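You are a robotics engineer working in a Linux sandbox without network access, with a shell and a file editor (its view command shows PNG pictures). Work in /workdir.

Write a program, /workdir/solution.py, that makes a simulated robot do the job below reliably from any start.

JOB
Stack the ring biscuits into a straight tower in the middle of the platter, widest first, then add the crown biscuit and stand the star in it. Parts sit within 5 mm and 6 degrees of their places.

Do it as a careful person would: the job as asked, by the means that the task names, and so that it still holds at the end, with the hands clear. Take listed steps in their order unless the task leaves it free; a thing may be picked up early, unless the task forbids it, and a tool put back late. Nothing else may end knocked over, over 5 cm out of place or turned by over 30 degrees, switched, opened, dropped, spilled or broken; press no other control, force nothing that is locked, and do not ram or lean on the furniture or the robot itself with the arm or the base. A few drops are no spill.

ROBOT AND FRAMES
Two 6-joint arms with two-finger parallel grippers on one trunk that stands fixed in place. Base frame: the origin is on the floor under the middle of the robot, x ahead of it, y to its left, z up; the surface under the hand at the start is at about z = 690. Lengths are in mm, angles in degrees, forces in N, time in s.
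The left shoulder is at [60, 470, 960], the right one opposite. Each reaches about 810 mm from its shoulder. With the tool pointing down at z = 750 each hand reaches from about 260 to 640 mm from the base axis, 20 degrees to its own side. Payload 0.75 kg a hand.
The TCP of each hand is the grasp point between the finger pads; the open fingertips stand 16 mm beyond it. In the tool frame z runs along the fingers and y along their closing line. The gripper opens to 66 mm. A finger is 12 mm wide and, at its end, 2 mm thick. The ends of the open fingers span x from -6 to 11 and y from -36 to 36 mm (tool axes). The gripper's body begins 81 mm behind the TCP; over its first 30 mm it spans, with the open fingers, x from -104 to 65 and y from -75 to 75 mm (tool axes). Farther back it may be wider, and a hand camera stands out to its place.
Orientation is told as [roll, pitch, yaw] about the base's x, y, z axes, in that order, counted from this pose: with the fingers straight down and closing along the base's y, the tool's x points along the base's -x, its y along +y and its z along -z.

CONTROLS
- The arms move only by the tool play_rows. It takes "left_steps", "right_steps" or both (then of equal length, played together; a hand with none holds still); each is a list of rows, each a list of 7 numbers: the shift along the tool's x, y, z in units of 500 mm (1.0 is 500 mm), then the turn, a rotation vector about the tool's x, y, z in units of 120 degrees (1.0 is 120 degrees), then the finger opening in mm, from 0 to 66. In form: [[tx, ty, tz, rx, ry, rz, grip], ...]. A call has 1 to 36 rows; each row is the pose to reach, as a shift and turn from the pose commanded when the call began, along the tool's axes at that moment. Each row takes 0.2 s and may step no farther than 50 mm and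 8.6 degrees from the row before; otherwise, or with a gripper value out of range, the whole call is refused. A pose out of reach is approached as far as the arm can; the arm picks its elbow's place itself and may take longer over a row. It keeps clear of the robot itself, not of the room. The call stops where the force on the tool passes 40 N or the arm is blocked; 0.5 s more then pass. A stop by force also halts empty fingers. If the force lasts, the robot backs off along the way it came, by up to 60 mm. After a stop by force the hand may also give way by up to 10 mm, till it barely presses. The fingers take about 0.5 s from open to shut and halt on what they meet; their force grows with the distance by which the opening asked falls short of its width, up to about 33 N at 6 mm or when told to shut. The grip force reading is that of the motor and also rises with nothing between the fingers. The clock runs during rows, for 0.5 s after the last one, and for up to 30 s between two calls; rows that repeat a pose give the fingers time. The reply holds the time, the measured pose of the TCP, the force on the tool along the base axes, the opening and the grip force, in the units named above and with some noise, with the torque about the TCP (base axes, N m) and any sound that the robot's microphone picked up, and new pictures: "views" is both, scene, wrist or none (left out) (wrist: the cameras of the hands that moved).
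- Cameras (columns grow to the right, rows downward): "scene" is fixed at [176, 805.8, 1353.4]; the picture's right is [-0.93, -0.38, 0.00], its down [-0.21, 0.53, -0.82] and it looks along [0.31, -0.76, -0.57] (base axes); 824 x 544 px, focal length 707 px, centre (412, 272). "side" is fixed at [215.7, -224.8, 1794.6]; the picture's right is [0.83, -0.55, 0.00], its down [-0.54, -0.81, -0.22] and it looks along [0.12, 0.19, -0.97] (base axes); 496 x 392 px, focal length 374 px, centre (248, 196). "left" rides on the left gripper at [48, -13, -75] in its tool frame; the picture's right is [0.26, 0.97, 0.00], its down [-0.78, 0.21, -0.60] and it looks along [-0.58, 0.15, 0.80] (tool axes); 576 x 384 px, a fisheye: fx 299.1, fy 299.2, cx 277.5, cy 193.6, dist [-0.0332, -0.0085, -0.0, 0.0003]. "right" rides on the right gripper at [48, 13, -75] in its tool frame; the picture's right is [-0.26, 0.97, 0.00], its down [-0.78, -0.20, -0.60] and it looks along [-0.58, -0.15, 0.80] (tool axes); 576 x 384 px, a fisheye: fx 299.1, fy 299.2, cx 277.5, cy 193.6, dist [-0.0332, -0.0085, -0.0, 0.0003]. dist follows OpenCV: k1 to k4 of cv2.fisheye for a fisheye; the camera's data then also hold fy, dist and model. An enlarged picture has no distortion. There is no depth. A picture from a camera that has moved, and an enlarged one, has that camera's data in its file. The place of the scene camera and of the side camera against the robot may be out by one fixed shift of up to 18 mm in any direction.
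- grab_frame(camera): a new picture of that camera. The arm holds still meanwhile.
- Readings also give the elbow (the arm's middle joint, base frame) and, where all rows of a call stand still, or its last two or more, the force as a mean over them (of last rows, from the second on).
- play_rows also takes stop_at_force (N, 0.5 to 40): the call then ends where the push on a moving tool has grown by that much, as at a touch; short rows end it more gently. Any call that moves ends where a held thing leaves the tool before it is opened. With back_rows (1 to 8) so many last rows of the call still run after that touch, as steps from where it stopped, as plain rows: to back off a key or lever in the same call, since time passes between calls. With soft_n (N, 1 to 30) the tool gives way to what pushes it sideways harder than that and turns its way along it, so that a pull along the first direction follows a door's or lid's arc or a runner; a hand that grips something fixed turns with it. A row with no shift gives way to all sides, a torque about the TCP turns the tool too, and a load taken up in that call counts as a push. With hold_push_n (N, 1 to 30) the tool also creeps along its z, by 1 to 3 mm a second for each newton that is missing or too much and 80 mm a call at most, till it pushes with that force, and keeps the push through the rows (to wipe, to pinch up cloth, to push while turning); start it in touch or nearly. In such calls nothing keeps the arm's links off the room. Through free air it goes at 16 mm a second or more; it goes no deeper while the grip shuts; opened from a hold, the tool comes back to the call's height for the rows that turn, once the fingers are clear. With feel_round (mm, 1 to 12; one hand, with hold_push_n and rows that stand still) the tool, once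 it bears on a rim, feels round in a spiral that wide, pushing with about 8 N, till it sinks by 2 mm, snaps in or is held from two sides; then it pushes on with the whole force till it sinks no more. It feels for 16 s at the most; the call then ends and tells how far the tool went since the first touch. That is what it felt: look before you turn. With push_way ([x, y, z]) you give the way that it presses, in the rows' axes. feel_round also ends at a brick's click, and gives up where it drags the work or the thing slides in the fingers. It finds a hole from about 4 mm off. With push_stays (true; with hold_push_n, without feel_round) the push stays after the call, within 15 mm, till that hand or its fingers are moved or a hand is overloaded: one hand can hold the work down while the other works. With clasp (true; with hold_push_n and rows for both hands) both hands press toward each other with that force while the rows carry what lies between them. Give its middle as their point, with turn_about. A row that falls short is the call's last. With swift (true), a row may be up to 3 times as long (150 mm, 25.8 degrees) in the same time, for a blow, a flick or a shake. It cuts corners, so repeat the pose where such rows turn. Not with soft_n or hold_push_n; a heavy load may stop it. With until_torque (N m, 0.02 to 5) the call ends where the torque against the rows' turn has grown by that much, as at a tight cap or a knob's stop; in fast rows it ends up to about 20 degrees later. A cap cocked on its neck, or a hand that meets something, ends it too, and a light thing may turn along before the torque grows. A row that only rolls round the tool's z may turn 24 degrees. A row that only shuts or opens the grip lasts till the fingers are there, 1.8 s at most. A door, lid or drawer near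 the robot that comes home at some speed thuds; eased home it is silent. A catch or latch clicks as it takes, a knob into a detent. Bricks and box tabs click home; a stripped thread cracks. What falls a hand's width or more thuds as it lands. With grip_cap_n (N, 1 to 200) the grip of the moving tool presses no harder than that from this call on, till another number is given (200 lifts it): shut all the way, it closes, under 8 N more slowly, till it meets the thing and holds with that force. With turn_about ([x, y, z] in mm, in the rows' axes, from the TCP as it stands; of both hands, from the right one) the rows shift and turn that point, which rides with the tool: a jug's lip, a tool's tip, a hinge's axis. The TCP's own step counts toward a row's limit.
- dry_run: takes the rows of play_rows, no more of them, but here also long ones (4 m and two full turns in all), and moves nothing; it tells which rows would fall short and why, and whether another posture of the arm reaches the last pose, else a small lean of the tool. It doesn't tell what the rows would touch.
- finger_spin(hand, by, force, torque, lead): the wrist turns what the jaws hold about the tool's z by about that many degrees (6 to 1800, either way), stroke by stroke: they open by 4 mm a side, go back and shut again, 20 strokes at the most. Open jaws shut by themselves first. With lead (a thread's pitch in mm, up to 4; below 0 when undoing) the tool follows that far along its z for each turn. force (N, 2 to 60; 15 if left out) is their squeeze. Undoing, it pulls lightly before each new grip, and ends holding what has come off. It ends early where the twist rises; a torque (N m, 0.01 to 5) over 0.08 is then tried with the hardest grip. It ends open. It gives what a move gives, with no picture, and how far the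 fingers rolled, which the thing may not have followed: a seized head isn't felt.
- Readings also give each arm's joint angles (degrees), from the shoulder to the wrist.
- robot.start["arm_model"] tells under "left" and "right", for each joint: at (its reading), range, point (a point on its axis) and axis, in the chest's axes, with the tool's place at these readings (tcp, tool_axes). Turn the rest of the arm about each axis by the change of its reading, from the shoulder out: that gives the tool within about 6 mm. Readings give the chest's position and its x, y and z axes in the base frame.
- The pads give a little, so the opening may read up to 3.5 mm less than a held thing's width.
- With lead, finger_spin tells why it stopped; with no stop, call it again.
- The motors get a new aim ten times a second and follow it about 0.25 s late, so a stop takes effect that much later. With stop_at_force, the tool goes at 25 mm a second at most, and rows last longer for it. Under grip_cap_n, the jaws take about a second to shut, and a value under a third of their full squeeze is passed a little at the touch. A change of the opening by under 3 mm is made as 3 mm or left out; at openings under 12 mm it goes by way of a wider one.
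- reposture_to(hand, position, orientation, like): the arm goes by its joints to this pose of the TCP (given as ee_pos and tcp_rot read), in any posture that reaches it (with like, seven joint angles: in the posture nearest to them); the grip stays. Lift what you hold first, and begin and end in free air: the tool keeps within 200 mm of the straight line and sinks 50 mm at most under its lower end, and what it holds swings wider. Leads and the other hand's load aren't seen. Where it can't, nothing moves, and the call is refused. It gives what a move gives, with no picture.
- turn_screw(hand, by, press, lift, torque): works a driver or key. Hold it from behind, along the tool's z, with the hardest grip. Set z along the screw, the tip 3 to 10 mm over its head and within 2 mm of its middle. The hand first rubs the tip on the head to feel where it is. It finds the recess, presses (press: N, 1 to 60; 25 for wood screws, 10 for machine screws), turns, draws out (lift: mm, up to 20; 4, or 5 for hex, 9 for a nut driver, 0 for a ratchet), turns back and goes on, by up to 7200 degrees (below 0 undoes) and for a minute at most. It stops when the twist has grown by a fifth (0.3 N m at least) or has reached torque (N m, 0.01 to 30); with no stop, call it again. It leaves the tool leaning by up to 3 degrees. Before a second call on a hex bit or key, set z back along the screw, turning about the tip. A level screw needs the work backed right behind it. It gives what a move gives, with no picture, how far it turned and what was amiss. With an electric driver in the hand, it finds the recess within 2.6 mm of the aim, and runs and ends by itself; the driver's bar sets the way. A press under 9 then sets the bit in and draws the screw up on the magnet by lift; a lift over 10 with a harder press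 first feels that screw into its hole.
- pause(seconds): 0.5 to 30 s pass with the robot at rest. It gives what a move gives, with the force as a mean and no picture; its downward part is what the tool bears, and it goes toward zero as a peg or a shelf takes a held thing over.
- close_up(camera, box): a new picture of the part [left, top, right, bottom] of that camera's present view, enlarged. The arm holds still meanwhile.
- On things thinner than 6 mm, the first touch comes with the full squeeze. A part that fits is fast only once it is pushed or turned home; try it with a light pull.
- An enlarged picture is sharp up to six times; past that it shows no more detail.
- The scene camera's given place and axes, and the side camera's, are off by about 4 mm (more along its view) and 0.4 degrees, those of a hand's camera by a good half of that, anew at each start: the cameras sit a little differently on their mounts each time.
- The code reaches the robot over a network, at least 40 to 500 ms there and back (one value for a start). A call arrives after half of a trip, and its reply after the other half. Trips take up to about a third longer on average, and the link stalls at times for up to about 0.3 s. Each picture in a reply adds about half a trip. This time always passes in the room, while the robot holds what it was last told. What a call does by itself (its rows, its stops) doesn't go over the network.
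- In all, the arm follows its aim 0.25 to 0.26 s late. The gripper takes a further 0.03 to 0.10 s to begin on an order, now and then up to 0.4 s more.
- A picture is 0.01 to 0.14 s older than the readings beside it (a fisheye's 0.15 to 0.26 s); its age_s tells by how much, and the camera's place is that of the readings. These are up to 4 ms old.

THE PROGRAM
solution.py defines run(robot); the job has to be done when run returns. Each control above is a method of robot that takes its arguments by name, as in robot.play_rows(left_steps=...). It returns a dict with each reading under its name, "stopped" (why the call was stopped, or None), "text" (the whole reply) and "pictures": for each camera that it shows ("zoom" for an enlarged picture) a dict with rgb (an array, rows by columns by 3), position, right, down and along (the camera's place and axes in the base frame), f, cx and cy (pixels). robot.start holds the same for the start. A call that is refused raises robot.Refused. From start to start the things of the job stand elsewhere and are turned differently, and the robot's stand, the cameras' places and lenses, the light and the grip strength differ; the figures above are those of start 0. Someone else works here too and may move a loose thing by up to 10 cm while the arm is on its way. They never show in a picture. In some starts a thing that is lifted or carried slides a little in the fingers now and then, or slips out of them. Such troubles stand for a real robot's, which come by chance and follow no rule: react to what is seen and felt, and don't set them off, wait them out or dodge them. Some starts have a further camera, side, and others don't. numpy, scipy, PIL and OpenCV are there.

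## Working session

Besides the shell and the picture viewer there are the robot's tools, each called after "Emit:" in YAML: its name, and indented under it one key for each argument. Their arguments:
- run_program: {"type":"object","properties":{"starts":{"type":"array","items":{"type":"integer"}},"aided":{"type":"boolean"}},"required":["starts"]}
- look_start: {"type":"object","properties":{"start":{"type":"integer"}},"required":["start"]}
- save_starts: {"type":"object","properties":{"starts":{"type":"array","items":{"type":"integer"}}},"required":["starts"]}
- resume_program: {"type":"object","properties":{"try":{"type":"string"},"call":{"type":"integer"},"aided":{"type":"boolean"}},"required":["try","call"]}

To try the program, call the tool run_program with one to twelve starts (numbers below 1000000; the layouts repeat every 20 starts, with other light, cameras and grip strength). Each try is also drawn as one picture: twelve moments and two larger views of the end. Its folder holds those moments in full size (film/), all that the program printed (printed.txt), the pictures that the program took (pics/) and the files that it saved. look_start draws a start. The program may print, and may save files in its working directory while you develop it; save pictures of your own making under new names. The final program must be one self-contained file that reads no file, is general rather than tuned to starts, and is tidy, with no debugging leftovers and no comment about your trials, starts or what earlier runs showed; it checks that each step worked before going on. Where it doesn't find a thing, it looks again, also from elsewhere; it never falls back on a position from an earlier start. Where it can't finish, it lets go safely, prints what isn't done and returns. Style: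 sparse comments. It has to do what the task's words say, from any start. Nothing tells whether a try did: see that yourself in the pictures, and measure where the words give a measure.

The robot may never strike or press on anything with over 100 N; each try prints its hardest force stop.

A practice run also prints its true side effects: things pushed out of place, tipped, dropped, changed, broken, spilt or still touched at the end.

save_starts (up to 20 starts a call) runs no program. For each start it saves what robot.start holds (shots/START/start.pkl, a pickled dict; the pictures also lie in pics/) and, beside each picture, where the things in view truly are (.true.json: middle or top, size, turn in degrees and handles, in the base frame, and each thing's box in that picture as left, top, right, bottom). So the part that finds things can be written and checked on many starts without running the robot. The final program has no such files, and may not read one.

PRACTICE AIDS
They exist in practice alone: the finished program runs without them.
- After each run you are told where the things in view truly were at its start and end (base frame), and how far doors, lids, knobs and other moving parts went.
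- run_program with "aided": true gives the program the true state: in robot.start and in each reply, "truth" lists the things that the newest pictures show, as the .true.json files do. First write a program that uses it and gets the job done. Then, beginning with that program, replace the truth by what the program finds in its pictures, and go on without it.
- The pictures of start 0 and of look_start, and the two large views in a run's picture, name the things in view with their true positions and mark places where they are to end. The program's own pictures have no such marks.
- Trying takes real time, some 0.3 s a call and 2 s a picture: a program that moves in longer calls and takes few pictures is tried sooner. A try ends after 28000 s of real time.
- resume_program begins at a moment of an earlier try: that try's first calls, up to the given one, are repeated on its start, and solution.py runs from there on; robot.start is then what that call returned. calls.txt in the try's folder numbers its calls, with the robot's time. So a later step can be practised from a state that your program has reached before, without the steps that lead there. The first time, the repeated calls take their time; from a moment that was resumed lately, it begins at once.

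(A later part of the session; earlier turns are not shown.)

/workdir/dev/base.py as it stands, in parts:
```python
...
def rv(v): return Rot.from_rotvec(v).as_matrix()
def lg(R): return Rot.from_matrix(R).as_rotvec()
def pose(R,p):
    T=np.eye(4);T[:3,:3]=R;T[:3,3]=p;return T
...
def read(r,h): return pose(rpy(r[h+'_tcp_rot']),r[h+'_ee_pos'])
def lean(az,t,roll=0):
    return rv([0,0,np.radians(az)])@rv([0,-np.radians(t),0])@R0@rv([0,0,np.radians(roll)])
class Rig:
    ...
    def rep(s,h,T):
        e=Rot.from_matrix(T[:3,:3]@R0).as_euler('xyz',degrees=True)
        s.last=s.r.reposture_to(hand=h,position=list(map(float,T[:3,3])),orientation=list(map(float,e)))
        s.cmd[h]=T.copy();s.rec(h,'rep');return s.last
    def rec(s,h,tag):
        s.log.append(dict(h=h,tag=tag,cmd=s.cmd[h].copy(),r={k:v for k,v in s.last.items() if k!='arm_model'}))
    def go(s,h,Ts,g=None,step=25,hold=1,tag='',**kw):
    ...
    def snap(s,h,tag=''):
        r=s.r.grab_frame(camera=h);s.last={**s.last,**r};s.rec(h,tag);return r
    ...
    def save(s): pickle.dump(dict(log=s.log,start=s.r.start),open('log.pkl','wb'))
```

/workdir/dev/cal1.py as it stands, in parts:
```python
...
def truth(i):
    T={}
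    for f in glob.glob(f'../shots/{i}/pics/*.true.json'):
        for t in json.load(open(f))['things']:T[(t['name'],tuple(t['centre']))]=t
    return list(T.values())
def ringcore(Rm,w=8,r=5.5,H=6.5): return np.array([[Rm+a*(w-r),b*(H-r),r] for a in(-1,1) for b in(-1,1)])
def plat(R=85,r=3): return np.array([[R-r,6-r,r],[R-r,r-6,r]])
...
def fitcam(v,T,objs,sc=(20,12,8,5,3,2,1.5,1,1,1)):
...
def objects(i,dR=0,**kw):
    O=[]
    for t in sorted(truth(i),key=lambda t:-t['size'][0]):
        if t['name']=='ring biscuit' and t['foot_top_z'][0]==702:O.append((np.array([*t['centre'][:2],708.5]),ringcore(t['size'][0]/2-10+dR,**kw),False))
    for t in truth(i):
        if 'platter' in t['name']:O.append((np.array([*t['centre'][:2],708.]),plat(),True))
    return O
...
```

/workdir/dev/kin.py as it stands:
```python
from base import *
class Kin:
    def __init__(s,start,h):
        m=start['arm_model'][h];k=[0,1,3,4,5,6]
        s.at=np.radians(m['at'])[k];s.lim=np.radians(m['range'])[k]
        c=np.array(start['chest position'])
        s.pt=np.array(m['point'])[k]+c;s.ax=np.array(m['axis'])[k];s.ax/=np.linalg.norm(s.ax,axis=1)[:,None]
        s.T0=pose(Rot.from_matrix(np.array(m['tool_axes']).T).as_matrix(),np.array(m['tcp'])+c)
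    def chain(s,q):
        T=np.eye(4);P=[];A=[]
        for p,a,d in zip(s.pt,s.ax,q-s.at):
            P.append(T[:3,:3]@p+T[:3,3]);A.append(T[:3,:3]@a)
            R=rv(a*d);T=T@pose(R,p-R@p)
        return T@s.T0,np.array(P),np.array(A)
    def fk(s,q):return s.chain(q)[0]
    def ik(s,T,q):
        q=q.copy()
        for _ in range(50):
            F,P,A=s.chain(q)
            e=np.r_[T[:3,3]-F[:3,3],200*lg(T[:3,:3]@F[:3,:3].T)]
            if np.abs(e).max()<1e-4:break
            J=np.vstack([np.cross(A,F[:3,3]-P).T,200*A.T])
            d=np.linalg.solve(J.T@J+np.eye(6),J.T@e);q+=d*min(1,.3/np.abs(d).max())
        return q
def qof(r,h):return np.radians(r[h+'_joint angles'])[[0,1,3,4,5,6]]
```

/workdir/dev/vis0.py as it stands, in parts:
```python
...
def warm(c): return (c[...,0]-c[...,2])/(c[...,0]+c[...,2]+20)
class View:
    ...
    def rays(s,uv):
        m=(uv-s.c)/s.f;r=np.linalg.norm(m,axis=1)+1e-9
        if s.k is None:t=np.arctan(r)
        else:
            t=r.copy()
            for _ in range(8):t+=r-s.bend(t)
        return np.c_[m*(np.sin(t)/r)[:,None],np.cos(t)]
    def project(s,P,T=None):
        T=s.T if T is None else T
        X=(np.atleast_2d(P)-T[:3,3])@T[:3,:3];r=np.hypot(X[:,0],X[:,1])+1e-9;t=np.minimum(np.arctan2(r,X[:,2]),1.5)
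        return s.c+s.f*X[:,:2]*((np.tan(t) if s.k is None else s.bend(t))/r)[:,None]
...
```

```bash
cd /workdir/dev
cat > cal4.py <<'EOF'
from cal1 import *
out=pickle.load(open('cal1.pkl','rb'))
base={i:objects(i) for i in(0,12)}
mk=lambda i:[(base[i][k][0],ringcore(59.5-4*k,7.45,4.2,6.5),False) for k in range(11)]+[(base[i][11][0],plat(84.7,2.5),True)]
LL={0:pickle.load(open('../runs/004_start0/log.pkl','rb')),12:pickle.load(open('../runs/004_start12/log.pkl','rb'))}
D=[]
for o in out:
    v=o['v'];v.c=v.c+.5;v.d=v.rays(v.uv);v.dw=v.rays(v.uvw)
    T,e,K,t,P,C=fitcam(v,o['T'],mk(o['i']),sc=(8,5,3,2,1.5,1,1))
    h=o['h'];Kn=Kin(LL[o['i']]['start'],h);r=o['e']['r'];Tr=read(r,h);q=Kn.ik(Tr,qof(r,h))
    prev=LL[o['i']]['log'][o['n']-1]
    D.append(dict(i=o['i'],h=h,T=T,Tc=v.T,Tr=Tr,q=q,qc=Kn.ik(o['e']['cmd'],q),dq=q-qof(prev['r'],h),C=C,good=(np.abs(e)<1).sum(),frac=(np.abs(e)<1).sum()/(np.abs(e)<6).sum(),K=Kn,tag=o['e']['tag']))
pickle.dump(D,open('cal4.pkl','wb'))
for h in('left','right'):
    M=[np.linalg.inv(d['Tr'])@d['Tc'] for d in D if d['h']==h and d['i']==0];print(h,np.round(np.mean(M,0),4).tolist(),np.std(M,0)[:3,3])
EOF
python3 cal4.py; cat > cal5.py <<'EOF'
from cal1 import *
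D=pickle.load(open('cal4.pkl','rb'))
def torque(K,q):
    F,P,A=K.chain(q)
    com=[(P[1]+P[2])/2,(P[2]+P[4])/2,P[4]+.45*(F[:3,3]-P[4])]
    return np.array([[np.cross(c-P[j],[0,0,-1])@A[j]*(j<=lim) for j in range(6)] for c,lim in zip(com,(1,3,5))])
for i in(0,12):
  for h in('left','right'):
    d=[a for a in D if a['i']==i and a['h']==h and a['frac']>.7]
    X=[]
    for a in d:
        qt=a['K'].ik(a['T']@np.linalg.inv(a['Tc'])@a['Tr'],a['q'])
        X.append(np.degrees(qt-a['q']))
    X=np.array(X);print(i,h,len(d),'mean',X.mean(0),'std',X.std(0))
    if i==0 and h=='right':
        for a,x in list(zip(d,X))[:24]:print(a['tag'],np.degrees(a['q']).round(),np.sign(a['dq']),x,np.degrees(a['q']-a['qc']),'%.2f'%a['frac'])
EOF
python3 cal5.py
```

```text
left [[0.2559, -0.7759, -0.5766, 47.518], [0.9667, 0.2058, 0.152, -12.5743], [0.0007, -0.5963, 0.8027, -75.659], [0.0, 0.0, 0.0, 1.0]] [0.2  0.15 0.13]
right [[-0.2563, -0.7761, -0.5761, 47.1372], [0.9666, -0.2055, -0.1532, 12.7134], [0.0005, -0.5961, 0.8029, -75.9812], [0.0, 0.0, 0.0, 1.0]] [0.23 0.19 0.15]
0 left 39 mean [-1.86  0.27 -0.86  2.63  2.74 -1.24] std [0.22 0.39 0.69 0.6  0.56 0.61]
0 right 43 mean [ 1.63 -1.8   4.25 -2.93 -4.88 -0.28] std [0.38 0.6  1.22 0.96 0.78 1.37]
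A [ 23.  37.  84. -15.  45.  41.] [-1. -1.  1. -1. -1.  1.] [ 1.54 -1.75  3.9  -3.37 -4.55  0.27] [ 0.19  1.95  0.2   0.31  0.06 -0.33] 0.91
B [ 22.  35.  85. -15.  45.  41.] [ 1.  1. -1.  1.  1. -1.] [ 1.62 -1.84  4.23 -3.72 -4.91  0.66] [-0.37  0.56  0.84  0.3   0.11  0.07] 0.95
A [ 57.  41.  70. -22.  46.  42.] [-1. -1.  1.  1. -1.  1.] [ 2.02 -1.03  3.22 -4.2  -4.02  1.34] [ 0.37  2.28 -0.11 -0.02  0.5  -0.34] 0.95
B [ 57.  39.  72. -21.  45.  42.] [ 1.  1. -1. -1.  1. -1.] [ 2.03 -1.23  3.59 -4.62 -4.35  2.32] [-0.2   0.42  1.21  0.26 -0.11  0.06] 0.94
A [ 39.  23. 101. -17.  40.  41.] [-1. -1.  1.  1. -1. -1.] [ 2.14 -1.27  3.26 -4.48 -4.22  1.71] [ 0.24  1.74 -0.05  0.15  0.47 -0.04] 0.96
B [ 38.  21. 102. -17.  40.  41.] [ 1.  1. -1. -1.  1.  1.] [ 2.12 -1.26  3.24 -4.47 -4.23  1.68] [-0.28  0.37  1.01  0.29 -0.04 -0.32] 0.95
A [ 47.  58.  57.   9.  35. -15.] [ 1. -1.  1.  1.  1. -1.] [ 1.3  -1.66  4.79 -1.89 -5.78 -1.82] [-0.24  2.31  0.43  0.01 -0.21  0.03] 0.93
B [ 47.  57.  57.  10.  36. -16.] [-1.  1. -1. -1. -1.  1.] [ 1.31 -1.78  5.01 -1.82 -5.87 -1.89] [ 0.19  0.83  0.46  0.41  0.81 -0.65] 0.94
A [ 37.  51.  69.  22.  39. -44.] [ 1. -1.  1. -1.  1. -1.] [ 1.06 -1.41  4.1  -0.72 -5.12 -3.26] [-0.28  2.17  0.36  0.15 -0.23  0.06] 0.91
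B [ 38.  50.  69.  22.  39. -44.] [-1.  1. -1.  1. -1.  1.] [ 1.06 -1.4   4.17 -0.7  -5.24 -3.23] [ 0.31  0.64  1.04 -0.25  0.16 -0.24] 0.92
A [ 30.  40.  83.   7.  43. -21.] [ 1. -1.  1. -1. -1.  1.] [ 1.23 -1.58  3.79 -2.35 -4.81 -1.39] [-0.39  1.96  0.34  0.52 -0.04 -0.61] 0.85
B [ 30.  38.  84.   7.  43. -20.] [-1.  1. -1.  1.  1. -1.] [ 1.21 -1.56  3.73 -2.31 -4.73 -1.4 ] [ 0.26  0.34  1.24 -0.05 -0.08  0.1 ] 0.87
A [ 16.  18. 117.  10.  28. -22.] [-1. -1.  1.  1.  1.  1.] [ 1.27 -1.47  3.05 -2.46 -4.34 -1.07] [ 0.32  1.49  0.12  0.12 -0.02 -0.55] 0.93
B [ 16.  17. 117.  10.  28. -22.] [ 1.  1. -1. -1. -1. -1.] [ 1.33 -1.51  3.14 -2.59 -4.4  -0.89] [-0.31  0.25  1.02  0.12  0.22  0.02] 0.92
A [ 19.  30.  89.  12.  39. -27.] [ 1. -1.  1. -1.  1.  1.] [ 1.12 -2.09  4.66 -1.76 -5.71 -2.16] [-0.39  1.86  0.26  0.41 -0.19 -0.5 ] 0.97
B [ 20.  29.  90.  12.  40. -26.] [-1.  1. -1.  1. -1. -1.] [ 1.16 -2.06  4.63 -1.84 -5.69 -2.05] [ 0.25  0.35  1.09 -0.05  0.27  0.08] 0.97
A [37. 50. 65. -3. 59. 20.] [-1. -1.  1. -1. -1. -1.] [ 1.63 -2.19  5.02 -2.9  -5.46 -0.41] [ 0.25  2.07  0.48  0.14 -0.14  0.31] 0.88
B [36. 48. 65. -4. 59. 20.] [ 1.  1. -1.  1.  1.  1.] [ 1.6  -2.14  4.94 -2.84 -5.39 -0.47] [-0.19  0.54  1.13 -0.21 -0.11 -0.18] 0.91
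A [ 33.  48.  70. -10.  47.  30.] [ 1. -1.  1. -1.  1. -1.] [ 1.54 -1.87  4.54 -3.03 -5.31  0.01] [-0.35  1.96  0.54  0.29 -0.09 -0.04] 0.88
B [ 34.  47.  71. -11.  47.  30.] [-1.  1. -1.  1. -1.  1.] [ 1.56 -2.01  4.8  -3.47 -5.17  0.04] [ 0.29  0.57  1.06 -0.01 -0.08 -0.09] 0.90
A [27. 45. 66. -2. 65. 18.] [ 1. -1.  1. -1.  1.  1.] [ 1.61 -2.38  5.12 -2.83 -5.45 -0.39] [-0.35  2.3  -0.09  0.33  0.03 -0.21] 0.89
B [28. 43. 68. -2. 65. 19.] [-1.  1. -1.  1. -1. -1.] [ 1.56 -2.37  5.09 -2.75 -5.39 -0.48] [ 0.33  0.43  1.19 -0.23  0.06  0.3 ] 0.90
A [ 40.  49.  60. -14.  61.  48.] [-1. -1.  1.  1. -1.  1.] [ 1.97 -2.11  5.01 -3.53 -5.15  0.73] [ 0.15  2.18  0.18  0.05  0.15 -0.47] 0.92
B [ 40.  47.  61. -14.  60.  49.] [ 1.  1. -1. -1.  1. -1.] [ 1.99 -2.11  4.99 -3.53 -5.17  0.69] [-0.28  0.48  1.1   0.23 -0.19  0.42] 0.92
12 left 44 mean [ 0.56 -0.14  0.25 -1.29  0.64  0.69] std [0.17 0.29 0.55 0.41 0.45 0.47]
12 right 28 mean [ 0.29 -1.19  2.38  1.05 -4.5  -1.49] std [0.19 0.81 1.67 0.46 1.23 0.57]
```

```bash
cd /workdir/dev; cat > cal6.py <<'EOF'
from cal1 import *
D=pickle.load(open('cal4.pkl','rb'))
def torque(K,q):
    F,P,A=K.chain(q)
    com=[P[2],P[4],F[:3,3]]
    return np.array([[np.cross(c-P[j],[0,0,-1])@A[j]*(j<=lim) for j in range(6)] for c,lim in zip(com,(1,3,5))])/300
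def model(a,x,mode):
    K=a['K'];q=a['q'];t=a['tq'];dq=x[:6].copy()
    if 'g' in mode:
        dq[1]+=x[12]*t[0,1]+x[13]*t[1,1]+x[14]*t[2,1];dq[2]+=x[15]*t[1,2]+x[16]*t[2,2];dq[3]+=x[17]*t[2,3];dq[4]+=x[18]*t[2,4]
    if 's' in mode:dq+=x[19:25]*(q-[.6,.6,1.4,0,.8,0])
    F=K.fk(q+np.radians(dq))
    if 'b' in mode:F=pose(rv(np.radians(x[28:31])),x[25:28]+K.pt[1]-rv(np.radians(x[28:31]))@K.pt[1])@F
    return F@np.linalg.inv(a['Tr'])@a['Tc']@pose(rv(np.radians(x[9:12])),x[6:9])
sig=np.r_[[4]*6,[2]*3,[.3]*3,[1.5]*7,[1.5]*6,[4]*3,[1]*3]
for mode in('','g','s','gb','gsb'):
 print('MODE',mode)
 for i in(0,12):
  for h in('left','right'):
    d=[a for a in D if a['i']==i and a['h']==h and a['frac']>.75 and a['tag']=='A']
    for a in d:a['tq']=torque(a['K'],a['q']);a['W']=np.linalg.cholesky(np.linalg.inv(a['C']*9+np.diag([.3**2]*3+[.001**2]*3))).T
    def err(a,x):
        M=model(a,x,mode);return np.r_[M[:3,3]-a['T'][:3,3],lg(M[:3,:3]@a['T'][:3,:3].T)]
    r=least_squares(lambda x:np.r_[np.concatenate([a['W']@err(a,x) for a in d]),x/sig],np.zeros(31),loss='soft_l1',max_nfev=15)
    E=np.array([err(a,r.x) for a in d]);Et=np.array([e[:3]+np.cross(e[3:],a['Tr'][:3,3]-a['Tc'][:3,3]) for e,a in zip(E,d)])
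    print(i,h[0],len(d),'cost %.0f'%r.cost,'tcp',Et.std(0),'deg',np.degrees(E[:,3:]).std(0),'off',r.x[:6],'cam',r.x[6:12],r.x[12:19] if 'g' in mode else '',r.x[19:25] if 's' in mode else '',r.x[25:] if 'b' in mode else '')
EOF
time python3 cal6.py
```

```text
MODE 
0 l 19 cost 102 tcp [0.58 1.74 0.96] deg [0.22 0.16 0.08] off [-1.39  0.37 -0.55  2.15  2.25 -0.47] cam [ 3.18  2.8  -1.04  0.08 -0.09 -0.11]   
0 r 21 cost 98 tcp [0.63 1.24 0.98] deg [0.17 0.22 0.07] off [ 1.42 -0.1   0.68 -2.31 -2.57 -1.07] cam [-2.33 -5.73 -5.56 -0.56 -0.02  0.02]   
12 l 22 cost 54 tcp [0.53 0.74 0.64] deg [0.1  0.16 0.16] off [ 0.12  0.51 -0.49 -0.78  0.9  -0.03] cam [-2.87 -0.03 -3.05 -0.22  0.13  0.16]   
12 r 13 cost 78 tcp [0.79 1.88 1.22] deg [0.16 0.22 0.08] off [ 0.11 -0.67  0.7   1.64 -2.67 -2.08] cam [-0.74 -3.36 -0.39 -0.69  0.26  0.16]   
MODE g
0 l 19 cost 83 tcp [0.44 1.74 0.55] deg [0.2  0.16 0.07] off [-1.33  0.63 -0.76  2.12  2.7  -0.4 ] cam [ 4.09  1.91 -1.36  0.08 -0.12 -0.13] [-0.85  0.76 -0.41 -2.05  1.59 -1.12 -1.88]  
0 r 21 cost 69 tcp [0.51 1.18 0.5 ] deg [0.17 0.17 0.08] off [ 1.36 -1.18  1.02 -2.3  -2.65 -1.13] cam [-1.41 -6.2  -3.64 -0.61 -0.04 -0.  ] [ 0.29  0.47 -0.21  0.05  0.16  1.3  -0.1 ]  
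12 l 22 cost 51 tcp [0.53 0.75 0.59] deg [0.1  0.16 0.16] off [ 0.12  0.27 -0.06 -0.75  0.94 -0.05] cam [-2.7   0.13 -3.66 -0.19  0.14  0.17] [-0.61  0.05  0.41 -0.26 -0.31 -0.7  -0.3 ]  
12 r 13 cost 56 tcp [0.6  1.84 0.61] deg [0.15 0.22 0.06] off [-0.07  0.24 -0.8   1.8  -2.91 -2.33] cam [ 1.27 -3.65  0.3  -0.74  0.2   0.08] [ 2.56 -0.1  -1.66  1.02  1.1   0.29 -0.37]  
MODE s
0 l 19 cost 82 tcp [0.65 1.36 0.6 ] deg [0.23 0.15 0.07] off [-1.33  0.65 -0.9   2.11  2.31 -0.39] cam [ 3.67  2.63 -2.39  0.07 -0.14 -0.15]  [-0.35 -0.39  0.07  0.3   0.   -0.06] 
0 r 21 cost 56 tcp [0.54 0.89 0.51] deg [0.17 0.17 0.11] off [ 1.31 -0.74  1.53 -2.24 -2.96 -1.23] cam [-1.03 -5.94 -3.45 -0.46 -0.09 -0.05]  [ 0.42  0.24 -0.21  0.37 -0.03  0.38] 
12 l 22 cost 43 tcp [0.48 0.5  0.59] deg [0.1  0.16 0.16] off [ 0.1   0.61 -0.74 -0.76  1.01 -0.04] cam [-2.39 -0.55 -3.49 -0.21  0.15  0.16]  [-0.27  0.2   0.25 -0.05  0.21 -0.21] 
12 r 13 cost 44 tcp [0.9  1.02 0.79] deg [0.16 0.27 0.1 ] off [-0.04 -1.07  1.93  1.93 -3.56 -2.41] cam [ 1.43 -0.35  0.9  -0.76  0.14  0.05]  [ 1.08 -0.27 -0.68  0.57  0.2   0.54] 
MODE gb
0 l 19 cost 218 tcp [1.36 1.51 0.71] deg [0.3  0.23 0.19] off [-0.67  0.04  0.14  1.24  1.23  0.04] cam [ 0.17  0.19  0.08  0.09  0.17 -0.06] [-0.16 -0.16  0.06  0.11  0.27 -0.09  0.21]  [ 0.17  0.05  0.09 -0.43  0.15  0.66]
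0 r 21 cost 22 tcp [0.4  0.38 0.32] deg [0.13 0.16 0.06] off [ 0.81  0.06 -0.19 -2.16 -2.41 -1.63] cam [-1.24 -3.17 -4.09 -0.22  0.12  0.11] [-0.24  0.12  0.11  0.13 -0.16  0.11 -0.25]  [-8.77  0.46 -1.84 -0.26 -0.16  0.05]
12 l 22 cost 22 tcp [0.43 0.41 0.35] deg [0.1  0.15 0.14] off [ 0.24  0.64 -0.27 -0.61  0.82  0.04] cam [-2.16 -0.91 -3.47 -0.2   0.01  0.04] [ 0.05 -0.19  0.04  0.11  0.08 -0.36 -0.21]  [ 2.17 -0.33 -0.13  0.22 -0.36 -0.01]
12 r 13 cost 17 tcp [0.38 0.56 0.56] deg [0.09 0.18 0.06] off [-0.33 -0.05 -0.5   1.47 -2.61 -2.5 ] cam [ 1.76  1.09  1.71 -0.27  0.1   0.02] [-0.15  0.38 -0.32 -0.2   0.03  0.05 -0.94]  [-10.98  -2.35  -1.75  -0.02   0.41  -0.02]
MODE gsb
0 l 19 cost 37 tcp [0.42 0.46 0.37] deg [0.15 0.15 0.09] off [-0.51  0.08 -0.47  2.08  2.43 -0.15] cam [ 2.86  0.97 -1.37 -0.03  0.23 -0.22] [-0.23  0.28  0.06 -0.39  0.32 -0.24 -0.81] [-0.48 -0.32  0.1   0.04 -0.13 -0.09] [ 4.83  3.61  0.6  -0.26 -0.06  0.27]
0 r 21 cost 22 tcp [0.39 0.38 0.31] deg [0.13 0.17 0.06] off [ 0.8   0.33 -0.66 -2.17 -2.37 -1.64] cam [-1.18 -3.22 -4.03 -0.22  0.13  0.11] [-0.36  0.1   0.08  0.47 -0.1   0.19 -0.16] [-0.02  0.19  0.14 -0.05  0.06 -0.04] [-9.1   0.32 -1.68 -0.25 -0.17  0.05]
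12 l 22 cost 20 tcp [0.41 0.39 0.35] deg [0.1  0.15 0.14] off [ 0.22  0.63 -0.29 -0.61  0.92  0.03] cam [-2.15 -0.88 -3.29 -0.18  0.02  0.05] [-0.32  0.03  0.07 -0.17  0.07 -0.11 -0.06] [-0.11  0.13  0.09 -0.09  0.13 -0.13] [ 1.25  0.06 -0.43  0.21 -0.37 -0.01]
12 r 13 cost 27 tcp [0.6  0.98 0.43] deg [0.17 0.21 0.1 ] off [ 0.03  0.56  0.79  1.49 -2.79 -1.83] cam [-0.25 -0.53  0.1  -0.87  0.39 -0.13] [ 0.46 -0.25 -1.08 -0.    0.07 -0.02 -0.38] [ 0.73  0.18 -0.8   0.02 -0.36  0.24] [-1.7  -0.06 -0.58 -0.37  0.87  0.01]
real	0m28.132s
user	0m27.731s
sys	0m0.048s
```

```bash
cd /workdir
(cat dev/base.py; tail -n +2 dev/kin.py; cat <<'EOF'
def run(robot):
    R=Rig(robot)
    def z(h,box,tag):
        r=robot.close_up(camera=h,box=box);R.last={**R.last,**r};R.rec(h,tag)
    R.rep('left',pose(lean(-20,0),[340,400,1000]));R.rep('right',pose(lean(20,0),[340,-400,1000]))
    T=pose(lean(0,0),[400,-130,850]);R.go('right',T,hold=2)
    for g in(66,44,22):
        R.go('right',T,g=g,hold=6,tag='f%d'%g,views='wrist')
        z('right',[180,60,400,280],'z%d'%g)
    L=pose(lean(-90,35),[385,20,870])
    R.go('left',L,hold=3,tag='other',views='wrist');z('left',[100,100,480,384],'side')
    T2=pose(lean(0,0),[390,-75,815]);R.go('right',T2,g=66,hold=6);R.go('left',pose(lean(-90,35),[390,60,850]),hold=3,tag='other2',views='wrist');z('left',[190,150,370,330],'side2')
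    R.go('right',pose(lean(90,0),[390,-150,815]),hold=6);R.snap('left','other3');z('left',[160,130,400,370],'side3')
    for x in(300,260,240,220,200):
        for yaw in(0,90):
            T=pose(lean(yaw,0),[x,-200,725]);I=np.linalg.inv(R.cmd['right'])@T
            r=robot.dry_run(right_steps=[[*map(float,I[:3,3]/500),*map(float,np.degrees(lg(I[:3,:3]))/120),30.]])
            print(x,yaw,r['text'])
    print(r)
    R.save()
EOF
) > solution.py
```

```text
(no output)
```

Emit:
run_program:
  starts: [1]
  aided: true

```text
start 1: the program ran to its end; ended at 38 s after 27 calls; force stops 0; side effects: none; picture: runs/005_start1/film.png
truly, at the start (base frame, mm): ring biscuit middle [509.0, 230.0, 708.0], turned -90.0 degrees; ring biscuit middle [364.0, -160.0, 708.0], turned -50.0 degrees; ring biscuit middle [524.0, -150.0, 708.0], turned -10.0 degrees; ring biscuit middle [374.0, 375.0, 708.0], turned 30.0 degrees; ring biscuit middle [519.0, -295.0, 708.0], turned 70.0 degrees; ring biscuit middle [538.0, 441.0, 708.0], turned -153.0 degrees; ring biscuit middle [359.0, 235.0, 708.0], turned 150.0 degrees; ring biscuit middle [304.0, 5.0, 708.0], turned -170.0 degrees; ring biscuit middle [309.0, 120.0, 708.0], turned -130.0 degrees; ring biscuit middle [299.0, -270.0, 708.0], turned -90.0 degrees; ring biscuit middle [274.0, 310.0, 708.0], turned -50.0 degrees; crown biscuit middle [274.0, -85.0, 711.0], turned -90.0 degrees; sugar star middle [379.0, -330.0, 737.0], turned -90.0 degrees; cake platter middle [459.0, 40.0, 708.0], turned -90.0 degrees; long blue board middle [409.0, 40.0, 712.0], turned -90.0 degrees; tower leaflet middle [717.0, 45.0, 823.0], turned -89.0 degrees
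truly, at the end (base frame, mm): ring biscuit middle [509.0, 230.0, 708.0], turned -90.0 degrees; ring biscuit middle [364.0, -160.0, 708.0], turned -50.0 degrees; ring biscuit middle [524.0, -150.0, 708.0], turned -10.0 degrees; ring biscuit middle [374.0, 375.0, 708.0], turned 30.0 degrees; ring biscuit middle [519.0, -295.0, 708.0], turned 70.0 degrees; ring biscuit middle [538.0, 441.0, 708.0], turned -153.0 degrees; ring biscuit middle [359.0, 235.0, 708.0], turned 150.0 degrees; ring biscuit middle [304.0, 5.0, 708.0], turned -170.0 degrees; ring biscuit middle [309.0, 120.0, 708.0], turned -130.0 degrees; ring biscuit middle [299.0, -270.0, 708.0], turned -90.0 degrees; ring biscuit middle [274.0, 310.0, 708.0], turned -50.0 degrees; crown biscuit middle [274.0, -85.0, 711.0], turned -90.0 degrees; sugar star middle [379.0, -330.0, 737.0], turned -90.0 degrees; long blue board middle [409.0, 40.0, 712.0], turned -90.0 degrees; cake platter middle [459.0, 40.0, 708.0], turned -90.0 degrees; tower leaflet middle [717.0, 45.0, 823.0], turned -89.0 degrees
om here)", 'right hand would fall short': "row 1 (row 1: the arm would meet the robot's body; short by 60.0 mm and 0.0 degrees; no clear posture reaches the last pose from here)", 'truth': [{'name': 'ring biscuit', 'centre': [509.0, 230.0, 708.0], 'size': [136.0, 132.0, 13.0], 'yaw': -90.0, 'tilt': 0, 'foot_top_z': [702.0, 715.0]}, {'name': 'ring biscuit', 'centre': [364.0, -160.0, 708.0], 'size': [128.0, 124.0, 13.0], 'yaw': -50.0, 'tilt': 0, 'foot_top_z': [702.0, 715.0]}, {'name': 'ring biscuit', 'centre': [524.0, -150.0, 708.0], 'size': [120.0, 117.0, 13.0], 'yaw': -10.0, 'tilt': 0, 'foot_top_z': [702.0, 715.0]}, {'name': 'ring biscuit', 'centre': [374.0, 375.0, 708.0], 'size': [112.0, 109.0, 13.0], 'yaw': 30.0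, 'tilt': 0, 'foot_top_z': [702.0, 715.0]}, {'name': 'ring biscuit', 'centre': [519.0, -295.0, 708.0], 'size': [104.0, 101.0, 13.0], 'yaw': 70.0, 'tilt': 0, 'foot_top_z': [702.0, 715.0]}, {'name': 'ring biscuit', 'centre': [538.0, 441.0, 708.0], 'size': [96.0, 93.0, 13.0], 'yaw': -153.0, 'tilt': 0, 'foot_top_z': [702.0, 715.0]}, {'name': 'ring biscuit', 'centre': [359.0, 235.0, 708.0], 'size': [88.0, 85.0, 13.0], 'yaw': 150.0, 'tilt': 0, 'foot_top_z': [702.0, 715.0]}, {'name': 'ring biscuit', 'centre': [304.0, 5.0, 708.0], 'size': [80.0, 76.0, 13.0], 'yaw': -170.0, 'tilt': 0, 'foot_top_z': [702.0, 715.0]}, {'name': 'ring biscuit', 'centre': [309.0, 120.0, 708.0], 'size': [72.0, 68.0, 13.0], 'yaw': -130.0, 'tilt': 0, 'foot_top_z': [702.0, 715.0]}, {'name': 'ring biscuit', 'centre': [299.0, -270.0, 708.0], 'size': [64.0, 60.0, 13.0], 'yaw': -90.0, 'tilt': 0, 'foot_top_z': [702.0, 715.0]}, {'name': 'ring biscuit', 'centre': [274.0, 310.0, 708.0], 'size': [56.0, 53.0, 13.0], 'yaw': -50.0, 'tilt': 0, 'foot_top_z': [702.0, 715.0]}, {'name': 'crown biscuit', 'centre': [274.0, -85.0, 711.0], 'size': [47.0, 47.0, 18.0], 'yaw': -90.0, 'tilt': 0, 'foot_top_z': [702.0, 720.0]}, {'name': 'sugar star', 'centre': [379.0, -330.0, 737.0], 'size': [36.0, 16.0, 63.0], 'yaw': -90.0, 'tilt': 0, 'foot_top_z': [706.0, 769.0]}, {'name': 'long blue board', 'centre': [409.0, 40.0, 712.0], 'size': [840.0, 380.0, 44.0], 'yaw': -90.0, 'tilt': 0, 'foot_top_z': [690.0, 734.0]}, {'name': 'cake platter', 'centre': [459.0, 40.0, 708.0], 'size': [170.0, 170.0, 12.0], 'yaw': -90.0, 'tilt': 0, 'foot_top_z': [702.0, 714.0]}, {'name': 'tower leaflet', 'centre': [717.0, 45.0, 823.0], 'size': [420.0, 193.0, 265.0], 'yaw': -89.0, 'tilt': 0, 'foot_top_z': [690.0, 955.0]}], 'pictures': {}}
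```

```bash
cd /workdir; head -n -1 runs/005_start1/printed.txt | cut -c1-220; python3 -c "
import pickle,cv2,numpy as np
L=pickle.load(open('runs/005_start1/log.pkl','rb'))['log']
g=lambda t,c:[e for e in L if e['tag']==t][0]['r']['pictures'][c]['rgb'][:,:,::-1]
a=np.hstack([g('side','zoom'),g('side2','zoom'),g('side3','zoom')])
cv2.imwrite('dev/a.png',(255*(a/255.)**.7).astype('uint8'))
"
```

```text
300 0 every row is in reach
300 90 every row is in reach
260 0 every row is in reach
260 90 every row is in reach
240 0 right hand would fall short: row 1 (row 1: the arm would meet the robot's body; short by 3.0 mm and 2.0 degrees; no clear posture reaches the last pose from here; it does with the tool turned by [-11.0, 11.0, 0.0] 
240 90 right hand would fall short: row 1 (row 1: the arm would meet the robot's body; short by 17.0 mm and 0.0 degrees; no clear posture reaches the last pose from here; it does with the tool turned by [-11.0, 11.0, 0.0
220 0 right hand would fall short: row 1 (row 1: the arm would meet the robot's body; short by 28.0 mm and 13.0 degrees; no clear posture reaches the last pose from here; it does with the tool turned by [0.0, 15.0, 0.0] 
220 90 right hand would fall short: row 1 (row 1: the arm would meet the robot's body; short by 39.0 mm and 0.0 degrees; no clear posture reaches the last pose from here; it does with the tool turned by [0.0, 30.0, 0.0] 
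200 0 right hand would fall short: row 1 (row 1: the arm would meet the robot's body; short by 49.0 mm and 20.0 degrees; no clear posture reaches the last pose from here; it does with the tool turned by [0.0, 30.0, 0.0] 
200 90 right hand would fall short: row 1 (row 1: the arm would meet the robot's body; short by 60.0 mm and 0.0 degrees; no clear posture reaches the last pose from here)
```

View /workdir/dev/a.png

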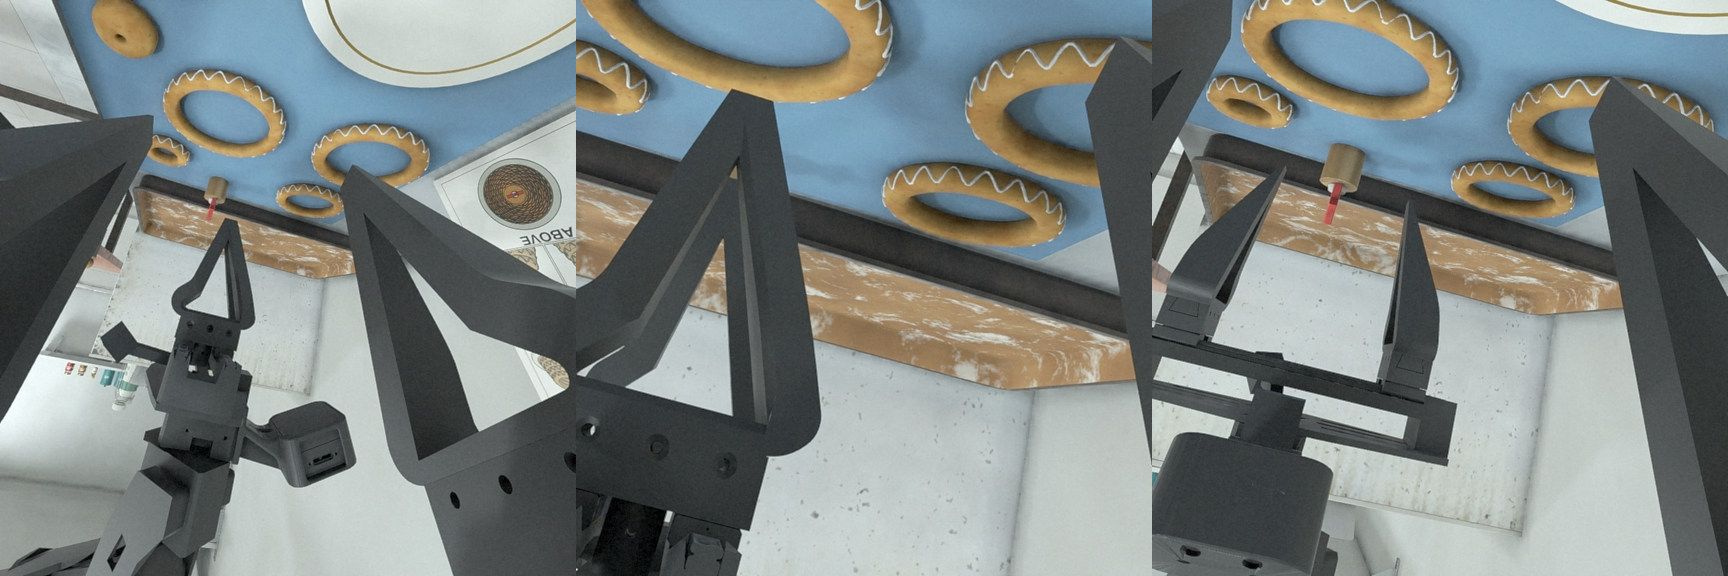

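```bash
cd /workdir/dev
cat > tip.py <<'EOF'
from vis0 import *
from scipy.optimize import least_squares
np.set_printoptions(precision=2,suppress=True,linewidth=200)
D=[]
for k,run in enumerate(('004_start0','004_start12','005_start1')):
    for e in pickle.load(open(f'../runs/{run}/log.pkl','rb'))['log']:
        if e['tag'][:1]=='z' and e['tag']!='z0':
            v=View(e['r']['pictures']['zoom']);v.c=v.c+.5
            m=(v.img.max(2)<.62*v.level)&(np.abs(warm(v.img))<.15)
            m=cv2.morphologyEx(m.astype('uint8'),cv2.MORPH_OPEN,np.ones((3,3)))
            p=np.vstack([c[:,0] for c in cv2.findContours(m,cv2.RETR_EXTERNAL,cv2.CHAIN_APPROX_NONE)[0] if len(c)>200]).astype(float)
            p=p[(p.min(1)>2)&(p.max(1)<573)]
            D.append(dict(k=k,v=v,p=p,g=e['r']['right_opening'],C=np.linalg.inv(read(e['r'],'right'))@v.T))
def poly(s,g,sg):
    w,yi,yo,ax,ay,bx,by=s
    P=np.array([[w+20*ax,yo+20*ay,-4],[w,yo,16],[w,yi,16],[-w,yi,16],[-w-20*bx,yi+20*by,-4]])
    return (P+[0,g/2,0])*[1,sg,1]
def res(d,s,t,sel=None):
    C=d['C'].copy();C[:3,3]+=t;out=[]
    for sg in(-1,1):
        Q=d['v'].project(poly(s,d['g'],sg),C)
        if sel is None or sg not in d:d[sg]=d['p'][np.linalg.norm(d['p']-Q[2],axis=1)<85]
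        p=d[sg];a=Q[:-1];b=np.diff(Q,axis=0);u=np.clip(((p[:,None]-a)*b).sum(2)/(b*b).sum(1),0,1)
        out.append(np.linalg.norm(p[:,None]-a-u[...,None]*b,axis=2).min(1))
    return np.concatenate(out)
x=np.r_[5.5,-1,1,.46,.27,.09,.05,np.zeros(9)]
for sc in(10,3,1):
    for d in D:res(d,x[:7],x[7+3*d['k']:10+3*d['k']])
    r=least_squares(lambda x:np.concatenate([res(d,x[:7],x[7+3*d['k']:10+3*d['k']],1) for d in D]),x,loss='cauchy',f_scale=sc);x=r.x
    print(x,np.median(r.fun),np.percentile(r.fun,90))
ims=[]
for d in D[::3]:
    im=d['v'].pic['rgb'][:,:,::-1].copy();C=d['C'].copy();C[:3,3]+=x[7+3*d['k']:10+3*d['k']]
    for sg in(-1,1):cv2.polylines(im,[(d['v'].project(poly(x[:7],d['g'],sg),C)*8).astype('int32')],False,(0,0,255),1,cv2.LINE_AA,3)
    ims.append(im[100:450])
cv2.imwrite('a.png',np.hstack(ims))
EOF
python3 tip.py
```

```text
[  7.36   0.19 -10.43  -0.5    2.34   0.28   0.1   -0.28  -0.22   0.13  -8.82   0.57   1.83  -5.89  -1.6   -0.65] 0.9638142339705074 3.200886774356553
[  7.06   0.16 -10.48  -0.51   2.46   0.19   0.72  -0.39  -0.22   0.25  -9.1    0.42   2.44  -6.02  -1.65  -0.49] 0.8696930057071518 2.9295686929793523
[  5.05   0.12   1.52   0.18   0.49 -45.97   2.09   1.72  -0.24   0.43  -7.1    0.28   2.94  -3.93  -1.65  -0.4 ] 0.5475529453000229 1.964865448051267
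```

View /workdir/dev/a.png

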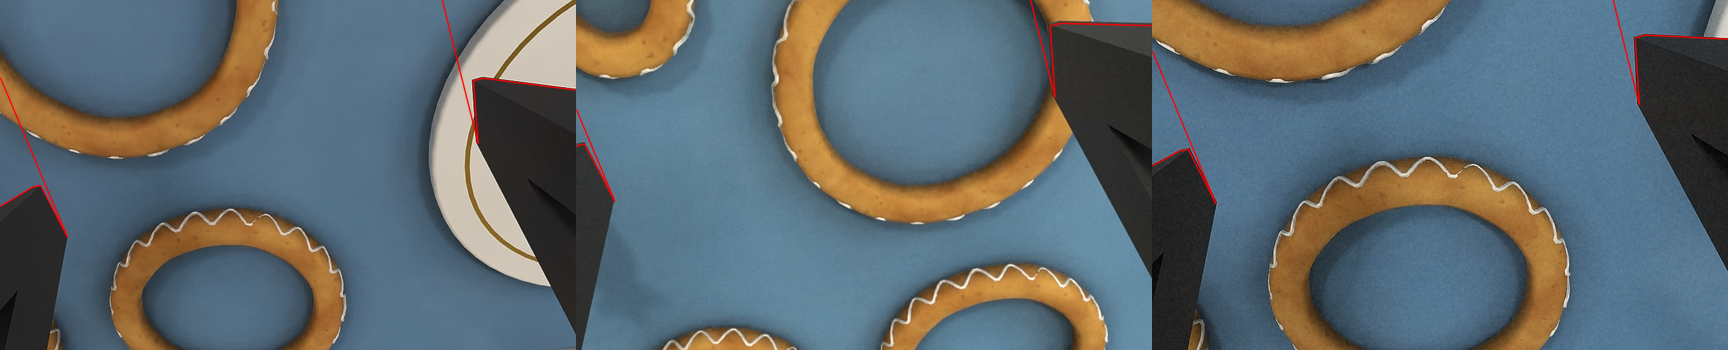

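```bash
cd /workdir/dev; python3 - <<'EOF'
s=open('tip.py').read()
a=s.index('x=np.r_[5.5');b=s.index('ims=[]')
s=s[:a]+'''x=np.r_[5.2,0,1.5,.46,.27,.09,.05,1.7,0,.4,-7.1,.3,2.9,-3.9,-1.6,-.4];x0=x.copy()
for sc,w in((5,100),(2,20),(1,3),(.7,1)):
    for d in D:res(d,x[:7],x[7+3*d['k']:10+3*d['k']])
    r=least_squares(lambda x:np.concatenate([res(d,x[:7],x[7+3*d['k']:10+3*d['k']],1) for d in D]+[np.repeat((x[:7]-x0[:7])*[1,1,1,10,10,10,10]*.1,w*10)]),x,loss='soft_l1',f_scale=sc);x=r.x
    print(x,np.median(r.fun[:-70*w]),np.percentile(r.fun[:-70*w],90))
'''+s[b:]
open('tip.py','w').write(s)
EOF
python3 tip.py
```

```text
[ 6.86  0.24 -7.25 -0.14  1.32  0.14  0.05  0.31 -0.22 -0.12 -8.25  0.57  1.69 -5.27 -1.62 -0.77] 0.9826204854181482 3.272153310422849
[ 6.76  0.18 -8.84 -0.28  1.75  0.12 -0.11 -0.29 -0.22  0.12 -8.93  0.46  2.21 -5.88 -1.64 -0.6 ] 0.8848152424723357 2.982255756507473
[  6.78   0.16 -10.18  -0.42   2.18   0.18  -0.24  -0.61  -0.22   0.21  -9.33   0.42   2.43  -6.24  -1.65  -0.52] 0.8610566540436089 2.99413655433485
[  6.76   0.15 -10.68  -0.47   2.36   0.16  -0.32  -0.75  -0.22   0.24  -9.52   0.39   2.58  -6.39  -1.65  -0.5 ] 0.8339690840228001 3.069113160574245
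```

View /workdir/dev/a.png

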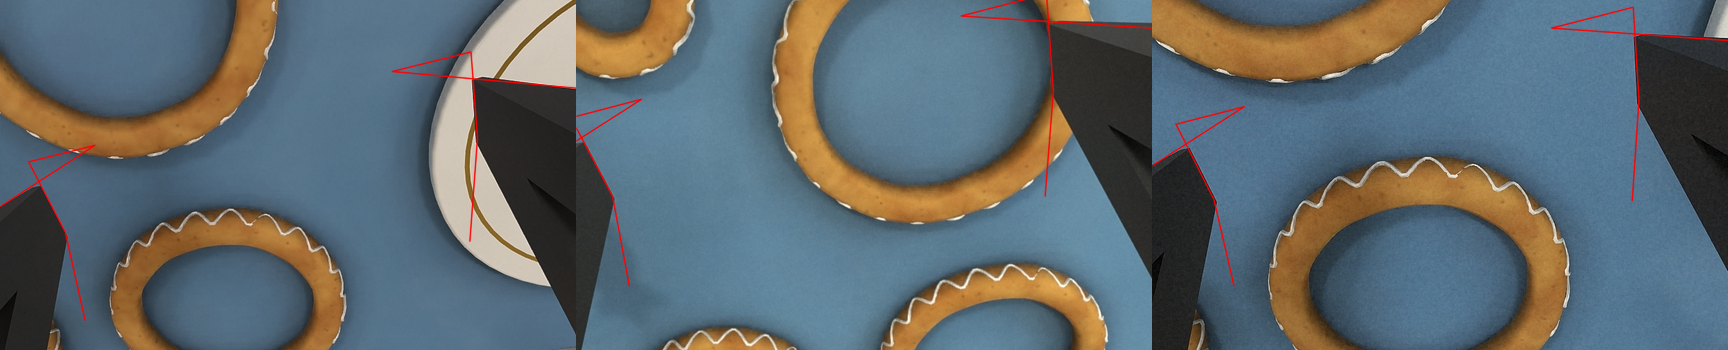

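```bash
cd /workdir/dev; python3 - <<'EOF'
s=open('tip.py').read()
s=s.replace("C=d['C'].copy();C[:3,3]+=t;out=[]","C=cam(d,t);out=[]").replace("def res(","def cam(d,t):\n    C=d['C'].copy();C[:3,3]+=t[:3];C[:3,:3]=rv(np.radians(t[3:]))@C[:3,:3];return C\ndef res(").replace('<85','<130')
a=s.index('x=np.r_[5.2');b=s.index('ims=[]')
s=s[:a]+'''x=np.r_[5.2,0,1.5,.46,.27,.09,.05,1.7,0,.4,0,0,0,-7.1,.3,2.9,0,0,0,-3.9,-1.6,-.4,0,0,0];x0=x.copy()
tt=lambda x,d:x[7+6*d['k']:13+6*d['k']]
for sc,w in((5,.02),(2,.2),(1,.5),(.7,1)):
    for d in D:res(d,x[:7],tt(x,d))
    sig=np.r_[np.array([1,1,1,.1,.1,.1,.1])*w,[10,10,10,.3,.3,.3]*3]
    rob=lambda e:np.sqrt(np.log1p((e/sc)**2))
    r=least_squares(lambda x:np.concatenate([rob(res(d,x[:7],tt(x,d),1))*.3 for d in D]+[(x-x0)/sig]),x);x=r.x
    e=np.concatenate([res(d,x[:7],tt(x,d),1) for d in D]);print(x,np.median(e),np.percentile(e,90))
'''+s[b:].replace("C=d['C'].copy();C[:3,3]+=x[7+3*d['k']:10+3*d['k']]","C=cam(d,tt(x,d))").replace('D[::3]','D[1::3]')
open('tip.py','w').write(s)
EOF
python3 tip.py
```

```text
[ 5.19  0.    1.5   0.46  0.27  0.09  0.05  3.39 -0.52  1.73 -0.04 -0.38 -0.1  -5.59 -0.2   3.67 -0.24 -0.32 -0.09 -2.2  -1.92  0.81 -0.02 -0.35 -0.16] 3.6974330658513814 44.61426055481174
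[ 5.17  0.2   1.94  0.25  0.35  0.15  0.05  2.71 -0.96  0.24 -0.42 -0.31 -0.03 -5.77 -0.35  2.6  -0.47 -0.49  0.01 -2.75 -2.2  -0.46 -0.27 -0.41 -0.14] 0.9639471610264065 36.52396686125587
[ 4.97  0.15  1.68  0.19  0.48  0.29  0.08  2.04 -0.46  0.34 -0.15 -0.16  0.   -6.79  0.07  2.79 -0.18 -0.17 -0.   -3.69 -2.29 -0.65 -0.33 -0.09 -0.16] 0.6586087324342131 29.066242998473385
[ 4.95  0.12  1.51  0.17  0.52  0.33  0.08  1.79 -0.37  0.41 -0.09 -0.08  0.   -7.02  0.18  2.97 -0.08 -0.13 -0.03 -3.96 -2.36 -0.65 -0.37  0.01 -0.15] 0.6460079443023049 29.131007148361793
```

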